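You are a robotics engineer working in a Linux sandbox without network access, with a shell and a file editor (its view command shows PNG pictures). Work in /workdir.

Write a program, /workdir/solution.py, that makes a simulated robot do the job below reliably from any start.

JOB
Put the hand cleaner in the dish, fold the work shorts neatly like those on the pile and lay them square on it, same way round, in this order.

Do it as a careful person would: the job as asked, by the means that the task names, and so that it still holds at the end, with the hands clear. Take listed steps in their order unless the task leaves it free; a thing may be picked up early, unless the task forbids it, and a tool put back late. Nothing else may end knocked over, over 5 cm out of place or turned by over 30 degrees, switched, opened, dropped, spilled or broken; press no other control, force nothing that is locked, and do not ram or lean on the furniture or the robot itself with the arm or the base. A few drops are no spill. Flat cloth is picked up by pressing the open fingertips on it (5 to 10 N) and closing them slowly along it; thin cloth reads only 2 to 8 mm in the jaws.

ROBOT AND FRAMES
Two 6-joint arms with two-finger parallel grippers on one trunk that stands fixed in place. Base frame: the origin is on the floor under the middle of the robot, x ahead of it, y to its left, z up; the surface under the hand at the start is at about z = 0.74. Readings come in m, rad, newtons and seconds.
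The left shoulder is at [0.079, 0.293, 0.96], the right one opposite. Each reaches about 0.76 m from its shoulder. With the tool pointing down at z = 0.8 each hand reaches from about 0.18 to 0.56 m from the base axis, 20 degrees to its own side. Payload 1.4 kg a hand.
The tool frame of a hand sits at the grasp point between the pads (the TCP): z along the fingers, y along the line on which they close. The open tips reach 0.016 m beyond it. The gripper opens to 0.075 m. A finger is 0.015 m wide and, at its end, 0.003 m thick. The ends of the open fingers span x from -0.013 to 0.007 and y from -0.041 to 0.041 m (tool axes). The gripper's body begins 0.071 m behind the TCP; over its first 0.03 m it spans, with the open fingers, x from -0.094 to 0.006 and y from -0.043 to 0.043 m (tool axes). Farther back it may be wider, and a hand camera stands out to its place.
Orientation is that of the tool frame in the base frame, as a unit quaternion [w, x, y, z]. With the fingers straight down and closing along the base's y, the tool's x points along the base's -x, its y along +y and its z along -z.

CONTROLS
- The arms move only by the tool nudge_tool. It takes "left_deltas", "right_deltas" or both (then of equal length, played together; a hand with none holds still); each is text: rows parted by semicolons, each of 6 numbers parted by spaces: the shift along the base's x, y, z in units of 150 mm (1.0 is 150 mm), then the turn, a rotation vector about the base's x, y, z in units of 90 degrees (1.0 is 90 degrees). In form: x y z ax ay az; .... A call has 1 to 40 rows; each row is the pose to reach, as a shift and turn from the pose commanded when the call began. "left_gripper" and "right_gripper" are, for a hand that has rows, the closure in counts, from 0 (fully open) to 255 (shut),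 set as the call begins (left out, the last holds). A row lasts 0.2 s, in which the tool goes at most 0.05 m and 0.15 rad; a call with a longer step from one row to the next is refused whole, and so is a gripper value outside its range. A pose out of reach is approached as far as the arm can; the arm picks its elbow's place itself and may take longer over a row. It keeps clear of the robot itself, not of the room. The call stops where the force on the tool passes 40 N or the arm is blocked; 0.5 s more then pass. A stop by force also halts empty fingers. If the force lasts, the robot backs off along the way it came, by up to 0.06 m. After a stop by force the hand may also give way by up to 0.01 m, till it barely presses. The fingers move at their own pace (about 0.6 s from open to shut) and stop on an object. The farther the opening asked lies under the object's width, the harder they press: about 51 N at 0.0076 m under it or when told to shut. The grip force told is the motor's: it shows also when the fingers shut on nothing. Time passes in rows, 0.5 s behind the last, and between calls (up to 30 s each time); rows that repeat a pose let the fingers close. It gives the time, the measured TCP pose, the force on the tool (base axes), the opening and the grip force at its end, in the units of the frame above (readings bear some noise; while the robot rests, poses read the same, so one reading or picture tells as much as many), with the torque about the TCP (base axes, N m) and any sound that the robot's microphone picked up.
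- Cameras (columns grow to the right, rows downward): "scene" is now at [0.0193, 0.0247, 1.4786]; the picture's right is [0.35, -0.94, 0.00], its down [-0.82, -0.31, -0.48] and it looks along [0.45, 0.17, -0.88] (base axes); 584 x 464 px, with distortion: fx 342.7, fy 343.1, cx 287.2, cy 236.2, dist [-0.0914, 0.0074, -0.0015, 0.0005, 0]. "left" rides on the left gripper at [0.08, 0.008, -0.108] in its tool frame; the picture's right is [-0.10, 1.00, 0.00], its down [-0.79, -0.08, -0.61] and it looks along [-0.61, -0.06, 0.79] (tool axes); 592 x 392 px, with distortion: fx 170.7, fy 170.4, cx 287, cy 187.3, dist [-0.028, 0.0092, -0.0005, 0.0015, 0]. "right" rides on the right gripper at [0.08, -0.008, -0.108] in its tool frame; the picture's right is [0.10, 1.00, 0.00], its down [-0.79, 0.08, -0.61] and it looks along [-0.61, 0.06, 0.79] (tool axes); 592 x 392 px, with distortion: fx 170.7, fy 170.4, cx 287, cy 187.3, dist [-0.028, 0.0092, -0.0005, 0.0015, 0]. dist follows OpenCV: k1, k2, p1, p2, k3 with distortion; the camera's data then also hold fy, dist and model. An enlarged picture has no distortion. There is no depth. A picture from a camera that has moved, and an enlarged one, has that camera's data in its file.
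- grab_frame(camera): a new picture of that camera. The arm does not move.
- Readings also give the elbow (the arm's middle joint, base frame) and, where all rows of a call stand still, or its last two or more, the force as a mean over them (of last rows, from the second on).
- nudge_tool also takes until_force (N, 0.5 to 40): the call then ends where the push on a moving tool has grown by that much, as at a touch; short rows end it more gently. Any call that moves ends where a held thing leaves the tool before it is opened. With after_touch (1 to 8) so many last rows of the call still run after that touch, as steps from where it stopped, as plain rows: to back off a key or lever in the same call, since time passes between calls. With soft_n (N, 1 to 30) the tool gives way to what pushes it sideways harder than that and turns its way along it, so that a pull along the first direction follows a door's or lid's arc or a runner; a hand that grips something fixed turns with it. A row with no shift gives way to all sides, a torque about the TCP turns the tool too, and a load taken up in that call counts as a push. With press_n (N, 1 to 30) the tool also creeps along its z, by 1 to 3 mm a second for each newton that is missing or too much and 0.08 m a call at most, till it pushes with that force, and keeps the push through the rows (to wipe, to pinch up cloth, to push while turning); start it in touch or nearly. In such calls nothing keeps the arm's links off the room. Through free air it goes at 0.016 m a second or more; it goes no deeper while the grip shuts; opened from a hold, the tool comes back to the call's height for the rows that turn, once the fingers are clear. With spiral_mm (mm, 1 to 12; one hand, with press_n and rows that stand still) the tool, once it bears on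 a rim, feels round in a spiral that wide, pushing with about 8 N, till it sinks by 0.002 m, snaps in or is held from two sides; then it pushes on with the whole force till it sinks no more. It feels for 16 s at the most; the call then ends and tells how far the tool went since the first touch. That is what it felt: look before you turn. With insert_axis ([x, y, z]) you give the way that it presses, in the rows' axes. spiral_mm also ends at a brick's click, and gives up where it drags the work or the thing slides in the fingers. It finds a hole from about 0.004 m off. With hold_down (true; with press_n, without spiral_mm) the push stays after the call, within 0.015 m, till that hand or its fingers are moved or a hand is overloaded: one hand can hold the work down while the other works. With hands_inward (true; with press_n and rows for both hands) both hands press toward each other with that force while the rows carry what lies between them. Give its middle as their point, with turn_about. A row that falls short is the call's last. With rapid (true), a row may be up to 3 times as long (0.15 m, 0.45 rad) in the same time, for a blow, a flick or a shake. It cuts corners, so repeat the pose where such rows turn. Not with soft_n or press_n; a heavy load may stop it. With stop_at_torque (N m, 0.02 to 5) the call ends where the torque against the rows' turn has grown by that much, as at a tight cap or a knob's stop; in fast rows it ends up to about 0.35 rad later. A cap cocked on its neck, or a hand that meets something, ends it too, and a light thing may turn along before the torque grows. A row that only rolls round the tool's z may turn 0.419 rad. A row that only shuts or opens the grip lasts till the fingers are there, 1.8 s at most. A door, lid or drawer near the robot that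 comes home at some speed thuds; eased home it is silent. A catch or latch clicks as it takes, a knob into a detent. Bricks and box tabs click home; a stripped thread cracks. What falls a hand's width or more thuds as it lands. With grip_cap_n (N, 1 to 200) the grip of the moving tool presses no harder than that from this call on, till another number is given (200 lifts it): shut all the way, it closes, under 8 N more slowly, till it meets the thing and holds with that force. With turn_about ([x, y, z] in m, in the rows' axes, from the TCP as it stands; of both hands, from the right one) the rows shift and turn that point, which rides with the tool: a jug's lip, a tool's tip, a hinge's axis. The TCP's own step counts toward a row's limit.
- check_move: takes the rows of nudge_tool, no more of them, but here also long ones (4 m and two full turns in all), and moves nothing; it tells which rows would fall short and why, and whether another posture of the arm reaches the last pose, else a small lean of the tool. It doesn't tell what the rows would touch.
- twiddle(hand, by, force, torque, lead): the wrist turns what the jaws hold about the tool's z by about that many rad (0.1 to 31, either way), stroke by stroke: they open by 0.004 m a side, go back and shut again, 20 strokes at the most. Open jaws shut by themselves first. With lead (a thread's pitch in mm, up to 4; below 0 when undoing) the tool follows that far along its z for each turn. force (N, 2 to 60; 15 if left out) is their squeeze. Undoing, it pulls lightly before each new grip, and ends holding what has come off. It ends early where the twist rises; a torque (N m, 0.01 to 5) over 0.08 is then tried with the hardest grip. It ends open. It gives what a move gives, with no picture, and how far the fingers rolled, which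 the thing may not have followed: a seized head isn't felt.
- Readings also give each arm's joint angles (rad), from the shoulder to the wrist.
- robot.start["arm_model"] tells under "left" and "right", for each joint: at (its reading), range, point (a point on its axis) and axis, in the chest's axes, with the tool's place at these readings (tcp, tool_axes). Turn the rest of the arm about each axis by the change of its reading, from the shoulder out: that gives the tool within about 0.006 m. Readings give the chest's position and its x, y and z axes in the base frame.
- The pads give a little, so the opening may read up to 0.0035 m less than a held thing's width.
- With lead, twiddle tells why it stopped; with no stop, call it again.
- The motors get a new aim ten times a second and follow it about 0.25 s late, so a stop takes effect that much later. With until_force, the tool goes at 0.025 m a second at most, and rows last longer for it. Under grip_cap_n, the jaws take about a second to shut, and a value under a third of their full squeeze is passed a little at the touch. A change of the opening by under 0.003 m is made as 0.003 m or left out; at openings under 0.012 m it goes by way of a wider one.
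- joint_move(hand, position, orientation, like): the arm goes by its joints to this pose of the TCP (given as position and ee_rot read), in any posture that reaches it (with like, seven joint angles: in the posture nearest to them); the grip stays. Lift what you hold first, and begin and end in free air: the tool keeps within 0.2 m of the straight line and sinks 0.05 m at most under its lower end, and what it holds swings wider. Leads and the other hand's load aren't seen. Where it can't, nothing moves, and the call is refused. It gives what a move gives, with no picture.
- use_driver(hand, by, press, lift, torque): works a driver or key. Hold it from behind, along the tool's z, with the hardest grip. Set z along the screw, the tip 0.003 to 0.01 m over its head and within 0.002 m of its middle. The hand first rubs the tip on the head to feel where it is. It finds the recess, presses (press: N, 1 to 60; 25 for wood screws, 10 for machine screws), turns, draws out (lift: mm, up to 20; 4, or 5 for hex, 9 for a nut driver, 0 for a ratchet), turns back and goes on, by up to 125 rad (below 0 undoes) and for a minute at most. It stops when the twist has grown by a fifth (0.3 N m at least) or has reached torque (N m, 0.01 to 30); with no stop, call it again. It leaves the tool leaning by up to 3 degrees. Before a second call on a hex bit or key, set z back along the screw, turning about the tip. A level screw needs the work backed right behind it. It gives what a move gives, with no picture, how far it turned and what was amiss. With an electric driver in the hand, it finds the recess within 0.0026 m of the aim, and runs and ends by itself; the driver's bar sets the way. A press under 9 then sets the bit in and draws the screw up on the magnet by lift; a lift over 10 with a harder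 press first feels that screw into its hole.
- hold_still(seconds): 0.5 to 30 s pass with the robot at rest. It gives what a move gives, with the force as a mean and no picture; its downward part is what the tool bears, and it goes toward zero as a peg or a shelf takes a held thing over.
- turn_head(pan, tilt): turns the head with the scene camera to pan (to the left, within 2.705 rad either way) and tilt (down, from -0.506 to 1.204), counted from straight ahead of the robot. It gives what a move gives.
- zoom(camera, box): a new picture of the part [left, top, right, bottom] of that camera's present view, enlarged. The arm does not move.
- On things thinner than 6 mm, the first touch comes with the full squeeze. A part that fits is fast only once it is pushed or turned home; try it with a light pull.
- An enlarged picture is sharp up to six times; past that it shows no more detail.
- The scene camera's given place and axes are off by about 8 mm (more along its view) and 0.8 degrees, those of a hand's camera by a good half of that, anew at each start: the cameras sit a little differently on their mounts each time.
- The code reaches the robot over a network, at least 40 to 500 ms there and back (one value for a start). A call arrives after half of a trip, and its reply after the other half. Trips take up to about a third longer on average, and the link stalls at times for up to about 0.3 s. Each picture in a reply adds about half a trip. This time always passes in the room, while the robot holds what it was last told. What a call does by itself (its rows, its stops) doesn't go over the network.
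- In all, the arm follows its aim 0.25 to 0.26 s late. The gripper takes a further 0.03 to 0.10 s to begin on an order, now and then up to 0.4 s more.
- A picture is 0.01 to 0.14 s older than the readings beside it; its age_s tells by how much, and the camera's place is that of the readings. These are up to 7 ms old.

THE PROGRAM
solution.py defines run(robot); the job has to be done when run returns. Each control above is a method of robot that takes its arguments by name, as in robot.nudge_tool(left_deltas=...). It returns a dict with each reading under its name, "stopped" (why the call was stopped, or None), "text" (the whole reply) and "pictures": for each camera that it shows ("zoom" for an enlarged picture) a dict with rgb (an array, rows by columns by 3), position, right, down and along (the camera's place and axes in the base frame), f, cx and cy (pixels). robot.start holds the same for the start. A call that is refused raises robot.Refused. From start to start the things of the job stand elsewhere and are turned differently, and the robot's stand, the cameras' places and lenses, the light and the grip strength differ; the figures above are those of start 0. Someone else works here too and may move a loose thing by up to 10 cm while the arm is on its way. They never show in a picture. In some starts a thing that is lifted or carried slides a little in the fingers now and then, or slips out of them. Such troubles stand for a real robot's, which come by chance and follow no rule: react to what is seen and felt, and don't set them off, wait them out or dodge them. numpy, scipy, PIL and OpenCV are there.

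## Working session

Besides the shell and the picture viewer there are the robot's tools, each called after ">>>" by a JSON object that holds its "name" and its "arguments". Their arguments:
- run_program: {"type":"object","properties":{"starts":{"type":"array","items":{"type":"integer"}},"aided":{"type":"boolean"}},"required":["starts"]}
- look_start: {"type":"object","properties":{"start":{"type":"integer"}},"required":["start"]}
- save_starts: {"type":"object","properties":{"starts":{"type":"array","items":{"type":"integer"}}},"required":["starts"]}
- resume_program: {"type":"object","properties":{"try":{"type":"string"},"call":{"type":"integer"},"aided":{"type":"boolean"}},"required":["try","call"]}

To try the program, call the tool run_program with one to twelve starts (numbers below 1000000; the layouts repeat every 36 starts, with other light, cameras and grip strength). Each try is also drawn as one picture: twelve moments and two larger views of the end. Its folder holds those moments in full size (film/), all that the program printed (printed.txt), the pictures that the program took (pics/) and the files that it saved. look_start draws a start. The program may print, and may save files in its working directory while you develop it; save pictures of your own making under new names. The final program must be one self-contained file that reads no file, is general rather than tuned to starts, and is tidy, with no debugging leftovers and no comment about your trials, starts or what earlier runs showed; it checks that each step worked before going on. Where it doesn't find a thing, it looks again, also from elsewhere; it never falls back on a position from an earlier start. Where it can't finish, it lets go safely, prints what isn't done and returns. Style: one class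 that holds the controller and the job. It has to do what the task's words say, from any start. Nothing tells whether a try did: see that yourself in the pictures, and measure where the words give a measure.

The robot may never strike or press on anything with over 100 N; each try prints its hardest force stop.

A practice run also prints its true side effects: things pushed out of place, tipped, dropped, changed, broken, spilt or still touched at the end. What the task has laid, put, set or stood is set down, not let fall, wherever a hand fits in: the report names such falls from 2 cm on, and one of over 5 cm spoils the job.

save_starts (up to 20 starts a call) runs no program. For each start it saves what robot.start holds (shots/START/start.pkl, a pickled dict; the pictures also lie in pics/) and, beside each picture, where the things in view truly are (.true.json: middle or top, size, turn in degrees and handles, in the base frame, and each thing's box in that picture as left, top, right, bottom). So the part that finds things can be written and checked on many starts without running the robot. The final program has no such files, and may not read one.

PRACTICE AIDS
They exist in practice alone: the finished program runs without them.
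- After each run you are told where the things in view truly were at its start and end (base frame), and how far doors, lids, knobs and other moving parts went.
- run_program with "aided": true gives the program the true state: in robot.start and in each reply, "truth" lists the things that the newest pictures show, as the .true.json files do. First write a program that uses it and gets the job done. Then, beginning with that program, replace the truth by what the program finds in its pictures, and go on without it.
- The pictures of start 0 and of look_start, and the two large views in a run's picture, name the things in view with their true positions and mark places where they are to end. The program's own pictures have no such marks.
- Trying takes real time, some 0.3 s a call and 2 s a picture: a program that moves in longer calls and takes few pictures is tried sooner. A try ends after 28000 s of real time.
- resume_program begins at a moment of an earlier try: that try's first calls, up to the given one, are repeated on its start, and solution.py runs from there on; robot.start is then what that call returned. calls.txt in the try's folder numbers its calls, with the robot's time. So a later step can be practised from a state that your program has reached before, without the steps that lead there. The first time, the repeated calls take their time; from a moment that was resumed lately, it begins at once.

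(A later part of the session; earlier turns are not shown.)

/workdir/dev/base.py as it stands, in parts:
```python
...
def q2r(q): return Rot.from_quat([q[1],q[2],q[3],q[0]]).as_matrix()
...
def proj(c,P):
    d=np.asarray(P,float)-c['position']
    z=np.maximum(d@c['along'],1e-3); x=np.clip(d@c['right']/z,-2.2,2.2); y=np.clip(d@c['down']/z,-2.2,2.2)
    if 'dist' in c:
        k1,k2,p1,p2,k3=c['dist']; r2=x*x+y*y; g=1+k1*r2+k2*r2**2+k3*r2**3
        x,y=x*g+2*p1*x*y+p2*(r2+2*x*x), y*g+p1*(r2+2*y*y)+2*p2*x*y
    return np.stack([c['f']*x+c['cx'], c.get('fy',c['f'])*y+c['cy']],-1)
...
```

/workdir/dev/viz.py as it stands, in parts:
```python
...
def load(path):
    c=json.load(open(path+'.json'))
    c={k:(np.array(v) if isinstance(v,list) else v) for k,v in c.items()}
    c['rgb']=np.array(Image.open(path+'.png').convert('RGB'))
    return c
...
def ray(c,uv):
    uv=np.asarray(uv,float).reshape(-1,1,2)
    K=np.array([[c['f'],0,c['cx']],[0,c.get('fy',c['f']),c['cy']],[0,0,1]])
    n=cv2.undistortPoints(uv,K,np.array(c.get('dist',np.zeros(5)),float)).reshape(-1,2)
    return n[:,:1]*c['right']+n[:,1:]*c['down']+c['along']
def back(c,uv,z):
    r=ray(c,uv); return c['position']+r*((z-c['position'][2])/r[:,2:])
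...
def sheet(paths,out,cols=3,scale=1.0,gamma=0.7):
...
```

View /workdir/pics/a.png

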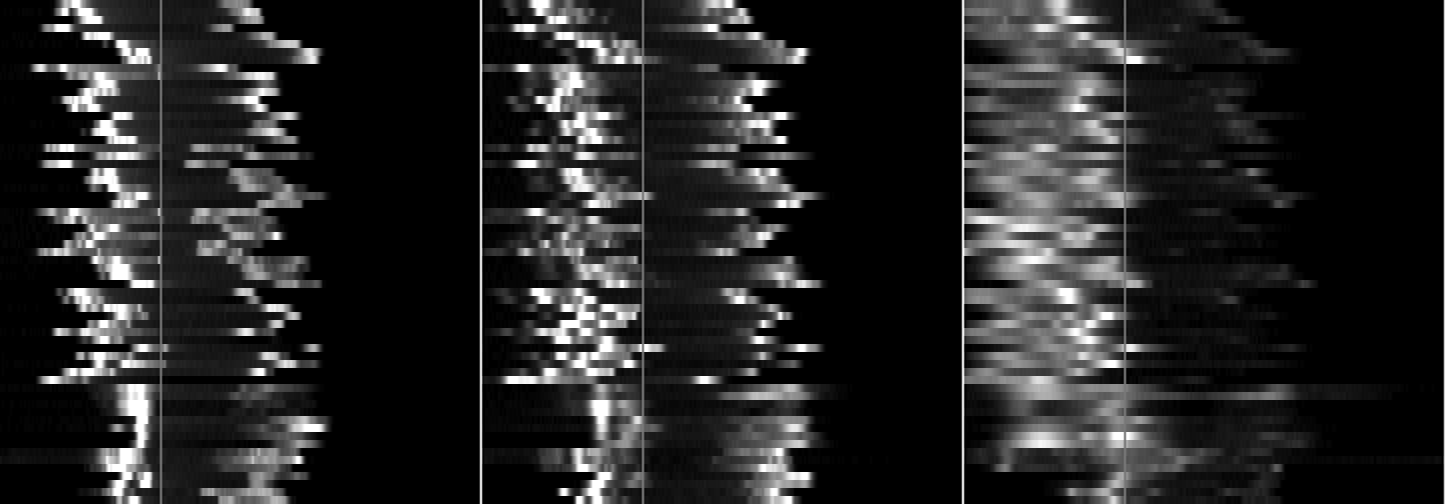

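```bash
cd /workdir && cat > dev/v2.py <<'E'
import sys,glob,json,pickle; sys.path.insert(0,'dev')
from viz import *
from scipy import optimize, ndimage
from scipy.spatial.transform import Rotation as Rot
def tint(rgb):
    im=cv2.GaussianBlur(rgb.astype(np.float32),(0,0),0.6); c=np.log((im[...,2]+10)/(im[...,0]+10)); lum=im.mean(2)
    return c-np.median(c[(lum>100)&(c<0.06)]),lum
def outline(rgb):
    t,lum=tint(rgb); f=t-0.17; out=[]
    big=ndimage.binary_opening((f>0)&(lum>35),iterations=2); near=ndimage.binary_dilation(big,iterations=2)
    lit=ndimage.maximum_filter(np.where(f<-0.08,lum,0),5)>0.6*np.percentile(lum,90)
    for d in ((0,1),(1,0)):
        a,b=f[:f.shape[0]-d[0],:f.shape[1]-d[1]],f[d[0]:,d[1]:]
        r,c=np.nonzero((a*b<0)&(near&lit)[:a.shape[0],:a.shape[1]]); s=a[r,c]/(a[r,c]-b[r,c])
        out.append(np.c_[c+s*d[1],r+s*d[0]])
    return np.concatenate(out)
def pdist(P,poly):
    a=poly; b=np.roll(poly,-1,0); d=b-a
    w=P[:,None]-a; t=np.clip((w*d).sum(-1)/(d*d).sum(-1),0,1); e=w-t[...,None]*d; n=np.linalg.norm(e,axis=-1); k=n.argmin(1); i=np.arange(len(P))
    return n[i,k]*np.sign(d[k,1]*w[i,k,0]-d[k,0]*w[i,k,1])
half=np.array([[0.19,0],[0.182,0.013],[0.15,0.02],[0.09,0.025],[0,0.035],[0,0.317],[0.17,0.303],[0.2,0.287],[0.25,0.282],[0.3,0.272],[0.35,0.253],[0.4,0.228],[0.45,0.198],[0.489,0.197],[0.484,0.1],[0.48,0]])
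def full(h): return np.r_[h,(h[1:-1]*[1,-1])[::-1]]
D=[]
if __name__=='__main__':
  for d in sorted(glob.glob('runs/017*')):
    st=int(d.split('start')[1]); c=load(sorted(glob.glob(d+'/pics/*scene.png'))[-1][:-4]); T={t['name']:t for t in json.load(open('shots/%d/pics/000_scene.true.json'%st))['things']}
    C=np.array(T['blue work shorts']['own_corners'])[:,:2]; h=(C[0]+C[1])/2; w=(C[2]+C[3])/2; e=(w-h)/np.linalg.norm(w-h); M=np.array([e,[-e[1],e[0]]])
    px=outline(c['rgb']); r=ray(c,px); P=(back(c,px,0.745)[:,:2]-h)@M.T
    k=np.abs(pdist(P,full(half)))<0.045; k&=~((P[:,1]<-0.335))
    D.append((st,c,r[k][::3],h,M))
    if len(D)==1: print((C-h)@M.T,(np.array(T['blue work shorts']['neck'][:2])-h)@M.T)
  def cast(i,x):
    st,c,r,h,M=D[i]; r=Rot.from_rotvec(x[:3]).apply(r); o=c['position']+x[3:6]
    return ((o+r*((0.745-o[2])/r[:,2:]))[:,:2]-h)@M.T
  X=np.zeros((len(D),7)); H=half.copy()
  for it in range(6):
    for i in range(len(D)):
        X[i]=optimize.least_squares(lambda x:np.r_[(pdist(cast(i,x),full(H))-x[6])/0.002,x[:3]/0.014,x[3:6]/0.01,x[6]/0.001],X[i],loss='cauchy',x_scale=0.01).x
    P=np.concatenate([cast(i,X[i]) for i in range(len(D))])
    def res(z):
        h=z.reshape(-1,2)
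        return np.r_[pdist(P,full(h))/0.002,(h-half).ravel()/0.005,(h[[0,-1],1])/1e-5,(h[5]-half[5])/1e-5,(h[13]-half[13])/1e-5]
    H=optimize.least_squares(res,H.ravel(),loss='soft_l1',x_scale=0.01,max_nfev=8).x.reshape(-1,2)
  print((H*1000).round().astype(int).tolist()); print(np.c_[np.degrees(X[:,:3]),X[:,3:]*1000].round(1)); print(np.median(np.abs(pdist(P,full(H)))))
  pickle.dump({D[i][0]:X[i] for i in range(len(D))},open('dev/cal.pkl','wb'))
  im=np.zeros((900,1200,3),np.uint8); f=lambda p:np.c_[600-p[:,1]*1700,870-p[:,0]*1700].astype(np.int32)
  for q in f(P):
    if 0<=q[1]<900 and 0<=q[0]<1200: im[q[1],q[0]]=255
  cv2.polylines(im,[f(full(H))],True,(255,0,0)); Image.fromarray(im).save('pics/a.png')
E
time python dev/v2.py
```

```text
[[-0.00150266  0.31698382]
 [ 0.00150266 -0.31698382]
 [ 0.4797806  -0.19611112]
 [ 0.47785503  0.19611112]] [0.47950179 0.00245605]
[[191, 0], [179, 12], [158, 18], [90, 26], [0, 35], [0, 317], [167, 303], [192, 287], [246, 281], [298, 268], [348, 250], [399, 226], [444, 201], [489, 197], [483, 120], [484, 0]]
[[  0.5   0.5  -0.7  -9.4   4.8  -4.2   0.2]
 [  0.1  -1.2   0.1 -11.1   3.7   3.3  -0.1]
 [  0.3  -0.5   0.2  -3.   10.7  -2.3  -0.2]
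 [ -1.1  -0.7  -0.9 -25.5  -2.6   4.6  -0.1]
 [ -1.3  -0.9  -0.1  -2.6   9.    9.2   0.3]
 [ -0.3   0.1  -1.    8.3   3.2  -4.5  -0.6]
 [ -0.3  -1.7  -0.8   1.7   4.9  -6.1   0. ]
 [ -0.4  -1.5  -1.2 -19.1   1.7  10.    0.1]
 [ -0.8  -0.5  -0.4 -18.    7.5   9.4  -0.2]
 [ -0.6  -1.1   0.3 -16.5   9.2   9.3  -0.4]
 [  0.5  -0.3  -0.9 -14.3  -3.2  -3.6   0. ]
 [ -0.9  -0.1  -1.  -16.4   3.9  -1.1   0.5]]
0.00039204232741039046
real	0m12.982s
user	0m14.710s
sys	0m2.126s
```

View /workdir/pics/a.png

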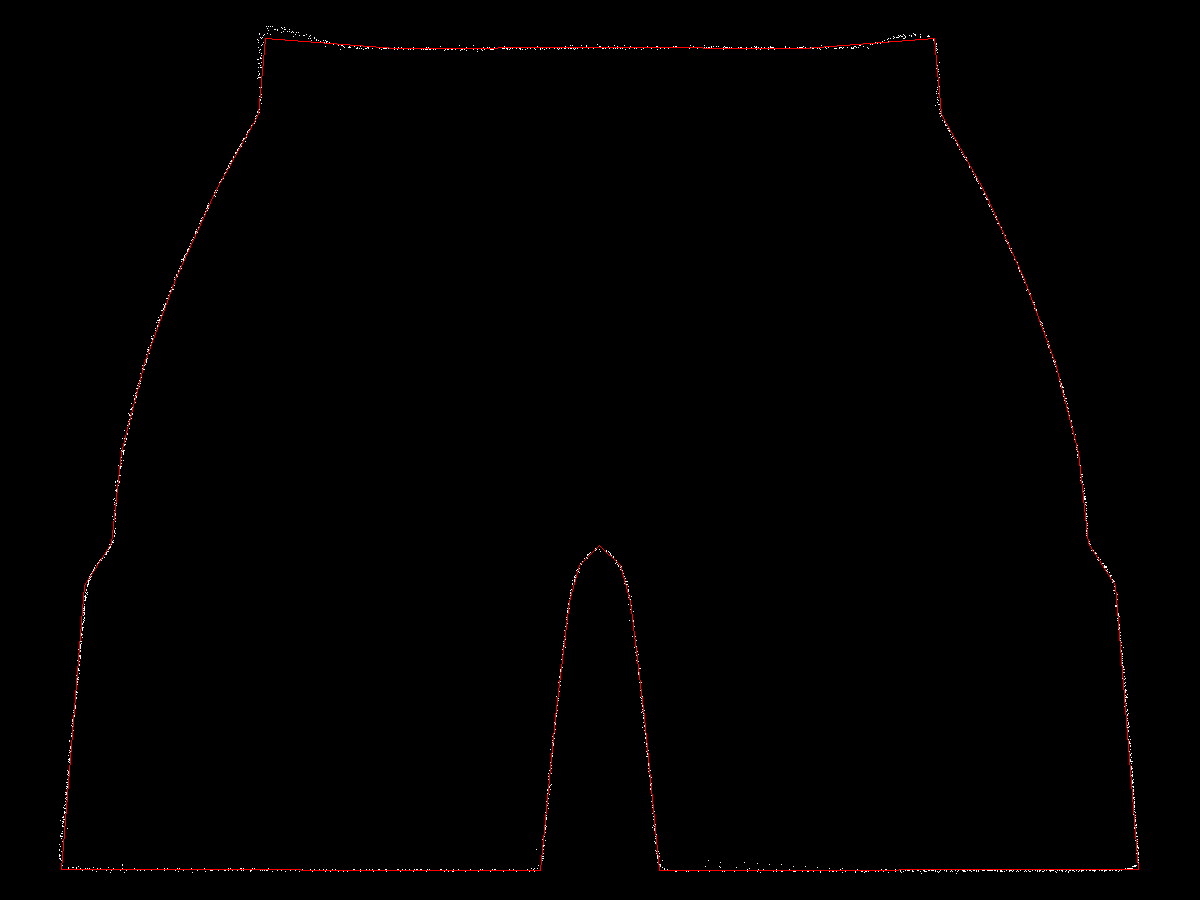

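```bash
cd /workdir && sed -i 's/(h\[13\]-half\[13\])\/1e-5/(h[15]-half[15])\/1e-5/; s/\[0.48,0\]\])/[0.481,0]])/' dev/v2.py && python dev/v2.py | tail -14 && cat > dev/v3.py <<'E'
import sys,glob,json,pickle; sys.path.insert(0,'dev')
from v2 import *
cal=pickle.load(open('dev/cal.pkl','rb')); ims=[]; pts={0.772:[],0.745:[]}
for d in sorted(glob.glob('runs/017*')):
    st=int(d.split('start')[1]); c=load(sorted(glob.glob(d+'/pics/*scene.png'))[-1][:-4]); T=json.load(open('shots/%d/pics/000_scene.true.json'%st))['things']
    x=cal[st]; R=Rot.from_rotvec(x[:3]); c['position']=c['position']+x[3:6]
    for k in ('right','down','along'): c[k]=R.apply(c[k])
    pl=max([t for t in T if t['name'].startswith('folded')],key=lambda t:t['centre'][2]); a=np.radians(pl['yaw']+90); M=np.array([[np.cos(a),np.sin(a)],[-np.sin(a),np.cos(a)]])
    U,V=np.meshgrid(np.arange(0.2,-0.2,-0.001),np.arange(0.22,-0.22,-0.001),indexing='ij')
    P=np.dstack([np.dstack([U,V])@M+pl['centre'][:2],np.full_like(U,0.772)]); uv=proj(c,P).astype(np.float32)
    im=cv2.remap(c['rgb'],uv[...,0],uv[...,1],cv2.INTER_CUBIC); cv2.rectangle(im,(220-158,200-139),(220+158,200+139),(255,0,0)); ims.append(im)
sheet(ims[:8],'pics/a.png',4,1.0,0.8)
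E
python dev/v3.py
```

```text
[[191, 0], [179, 12], [158, 18], [90, 26], [0, 35], [0, 317], [167, 303], [192, 287], [248, 281], [300, 267], [348, 249], [398, 226], [445, 200], [495, 198], [483, 150], [481, 0]]
[[  0.5   0.7  -0.7  -7.5   4.3  -3.3   0.2]
 [  0.1  -1.1   0.1  -9.3   3.3   3.8  -0.1]
 [  0.3  -0.4   0.3  -1.9  10.8  -1.4  -0.2]
 [ -1.1  -0.6  -0.8 -23.6  -2.5   5.8  -0.1]
 [ -1.3  -0.7  -0.   -1.    8.8  10.2   0.3]
 [ -0.5  -0.   -1.1   7.    5.4  -4.2  -0.5]
 [ -0.3  -1.5  -0.8   3.5   5.   -5.    0. ]
 [ -0.4  -1.4  -1.1 -17.1   1.2  10.7   0.1]
 [ -0.8  -0.3  -0.4 -16.2   7.5  10.4  -0.2]
 [ -0.6  -1.    0.4 -15.1   9.   10.1  -0.4]
 [  0.5  -0.1  -0.8 -12.3  -3.2  -2.3   0. ]
 [ -0.9   0.   -1.  -15.2   4.   -0.    0.5]]
0.0003810410366269444
```

View /workdir/pics/a.png

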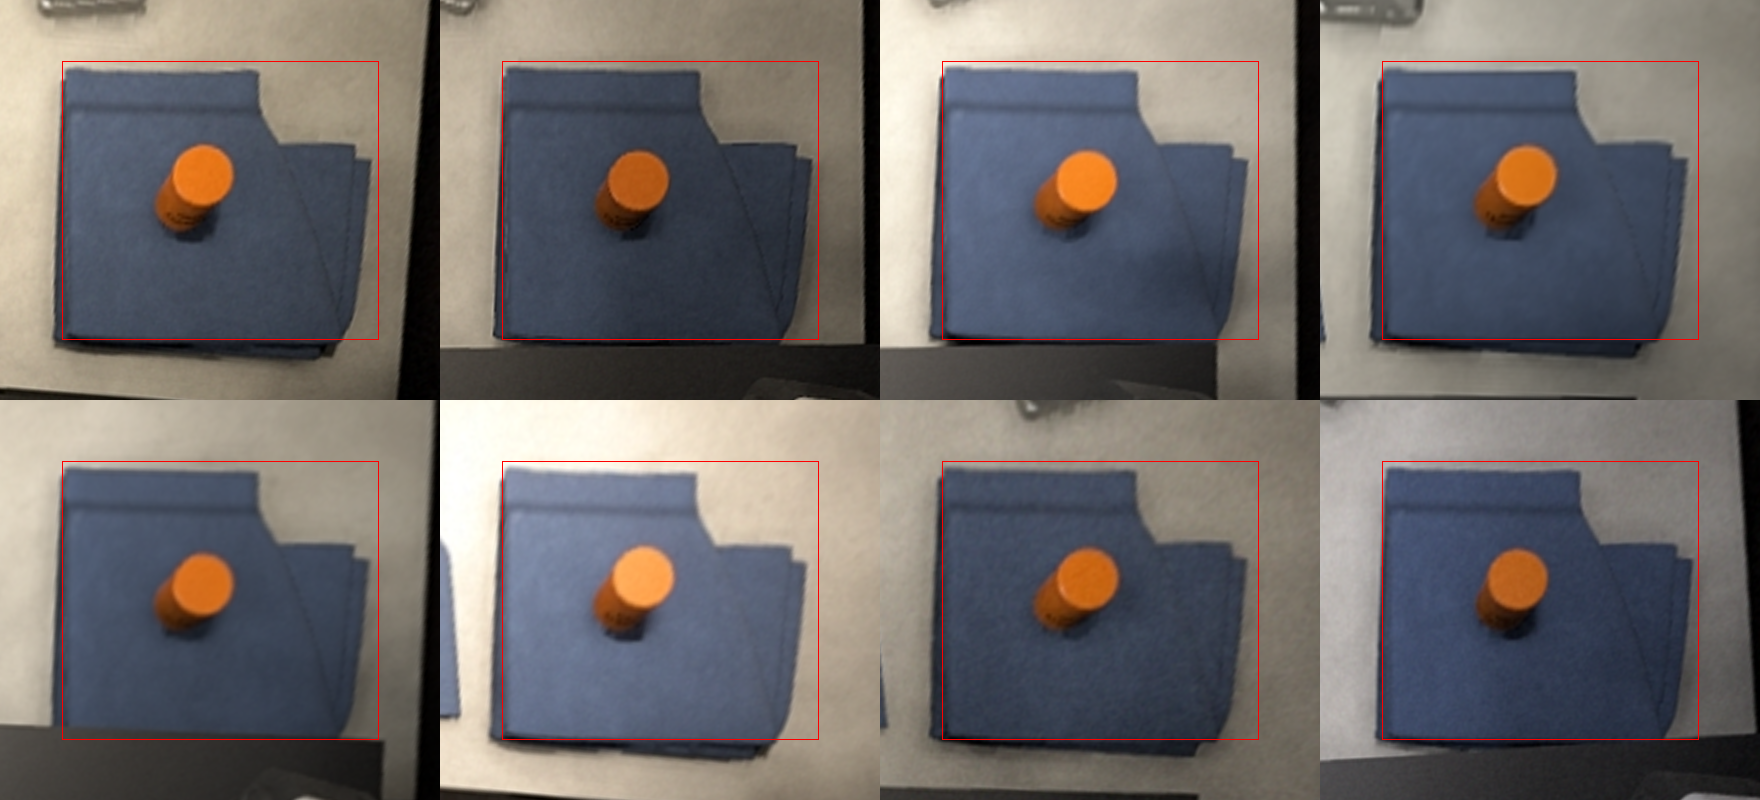

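```bash
cd /workdir && cat > dev/v4.py <<'E'
import sys,glob,json,pickle; sys.path.insert(0,'dev')
from v2 import *
cal=pickle.load(open('dev/cal.pkl','rb')); ims=[]; ms=[]
for d in sorted(glob.glob('runs/017*')):
    st=int(d.split('start')[1]); c=load(sorted(glob.glob(d+'/pics/*scene.png'))[-1][:-4]); T=json.load(open('shots/%d/pics/000_scene.true.json'%st))['things']
    x=cal[st]; R=Rot.from_rotvec(x[:3]); c['position']=c['position']+x[3:6]
    for k in ('right','down','along'): c[k]=R.apply(c[k])
    dt=[t for t in T if t['name']=='dish']; p=dt[0].get('top',dt[0].get('centre')) if dt else [0.623,-0.23]
    U,V=np.meshgrid(np.arange(0.14,-0.14,-0.001),np.arange(0.14,-0.14,-0.001),indexing='ij')
    P=np.dstack([U+p[0],V+p[1],np.full_like(U,0.76)]); uv=proj(c,P).astype(np.float32)
    im=cv2.remap(c['rgb'],uv[...,0],uv[...,1],cv2.INTER_CUBIC); 
    if dt: cv2.polylines(im,[np.int32(cv2.boxPoints(((140,140),(110,100),-dt[0]['yaw']-90)))],True,(255,0,0))
    ims.append(im)
sheet(ims,'pics/a.png',6,1.0,1.0)
E
python dev/v4.py
```

```text
(no output)
```

View /workdir/pics/a.png

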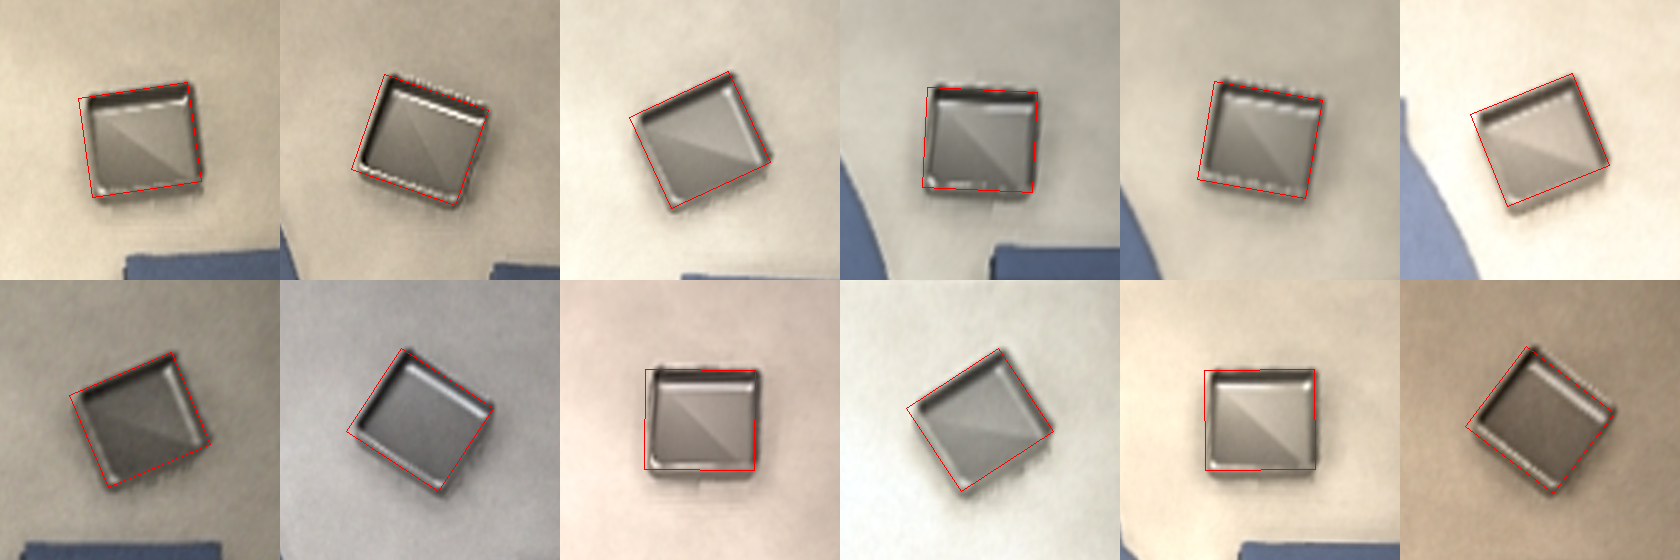

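```bash
cd /workdir && cat > dev/v5.py <<'E'
import sys,glob,json,pickle; sys.path.insert(0,'dev')
from v2 import *
from base import q2r
ims=[]; E=[]
for st in range(36):
  S=pickle.load(open('shots/%d/start.pkl'%st,'rb'))
  for h in ('left','right'):
    c=S['pictures'][h]; c={k:(np.array(v) if isinstance(v,list) else v) for k,v in c.items()}
    R=q2r(S[h+'_ee_rot']); p=np.array(S[h+'_position']); o=S[h+'_opening']/2+0.0015
    pts=np.array([p+R@[0.007,s*o,0.016] for s in (-1,1)]); uv=proj(c,pts)
    t,lum=tint(c['rgb']); dark=ndimage.binary_opening((t<0.2)&(t>-0.4)&(lum<0.55*np.percentile(lum,92)),np.ones((2,2)))
    got=[]; im=c['rgb'].copy()
    for u,v in uv.round().astype(int):
        w=dark[v-20:v+31,u-20:u+21]; lab,n=ndimage.label(w); k=np.argmax(np.bincount(lab[-1],minlength=2)[1:])+1
        r,cc=np.nonzero(lab==k); top=r<=r.min()+2
        got.append([cc[top].mean()+u-20,r.min()+v-20.5])
    got=np.array(got)
    x=optimize.least_squares(lambda x:np.r_[(proj(c,pts-R@x)-got).ravel(),x/0.006],np.zeros(3),x_scale=0.01)
    E.append(np.r_[x.x*1000,x.cost])
    for g in got: im[int(round(g[1])),int(round(g[0]))]=(255,0,0)
    u,v=uv.mean(0).astype(int); ims.append(cv2.resize(im[v-22:v+34,u-70:u+70],None,fx=1.5,fy=1.5,interpolation=cv2.INTER_NEAREST))
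E=np.array(E); print(np.median(E,0),E.std(0),np.sort(E[:,3])[-8:].round(1), c.keys())
sheet(ims,'pics/a.png',8,1.0,0.8)
E
python dev/v5.py
```

```text
[0.9307301  0.87336639 3.97850695 1.35748359] [ 5.94670344  3.58418737  5.02412382 45.31077191] [  5.4 113.9 137.  146.8 147.1 167.9 168.7 187.4] dict_keys(['position', 'right', 'down', 'along', 'f', 'cx', 'cy', 'fy', 'dist', 'model', 'age_s', 'rgb'])
```

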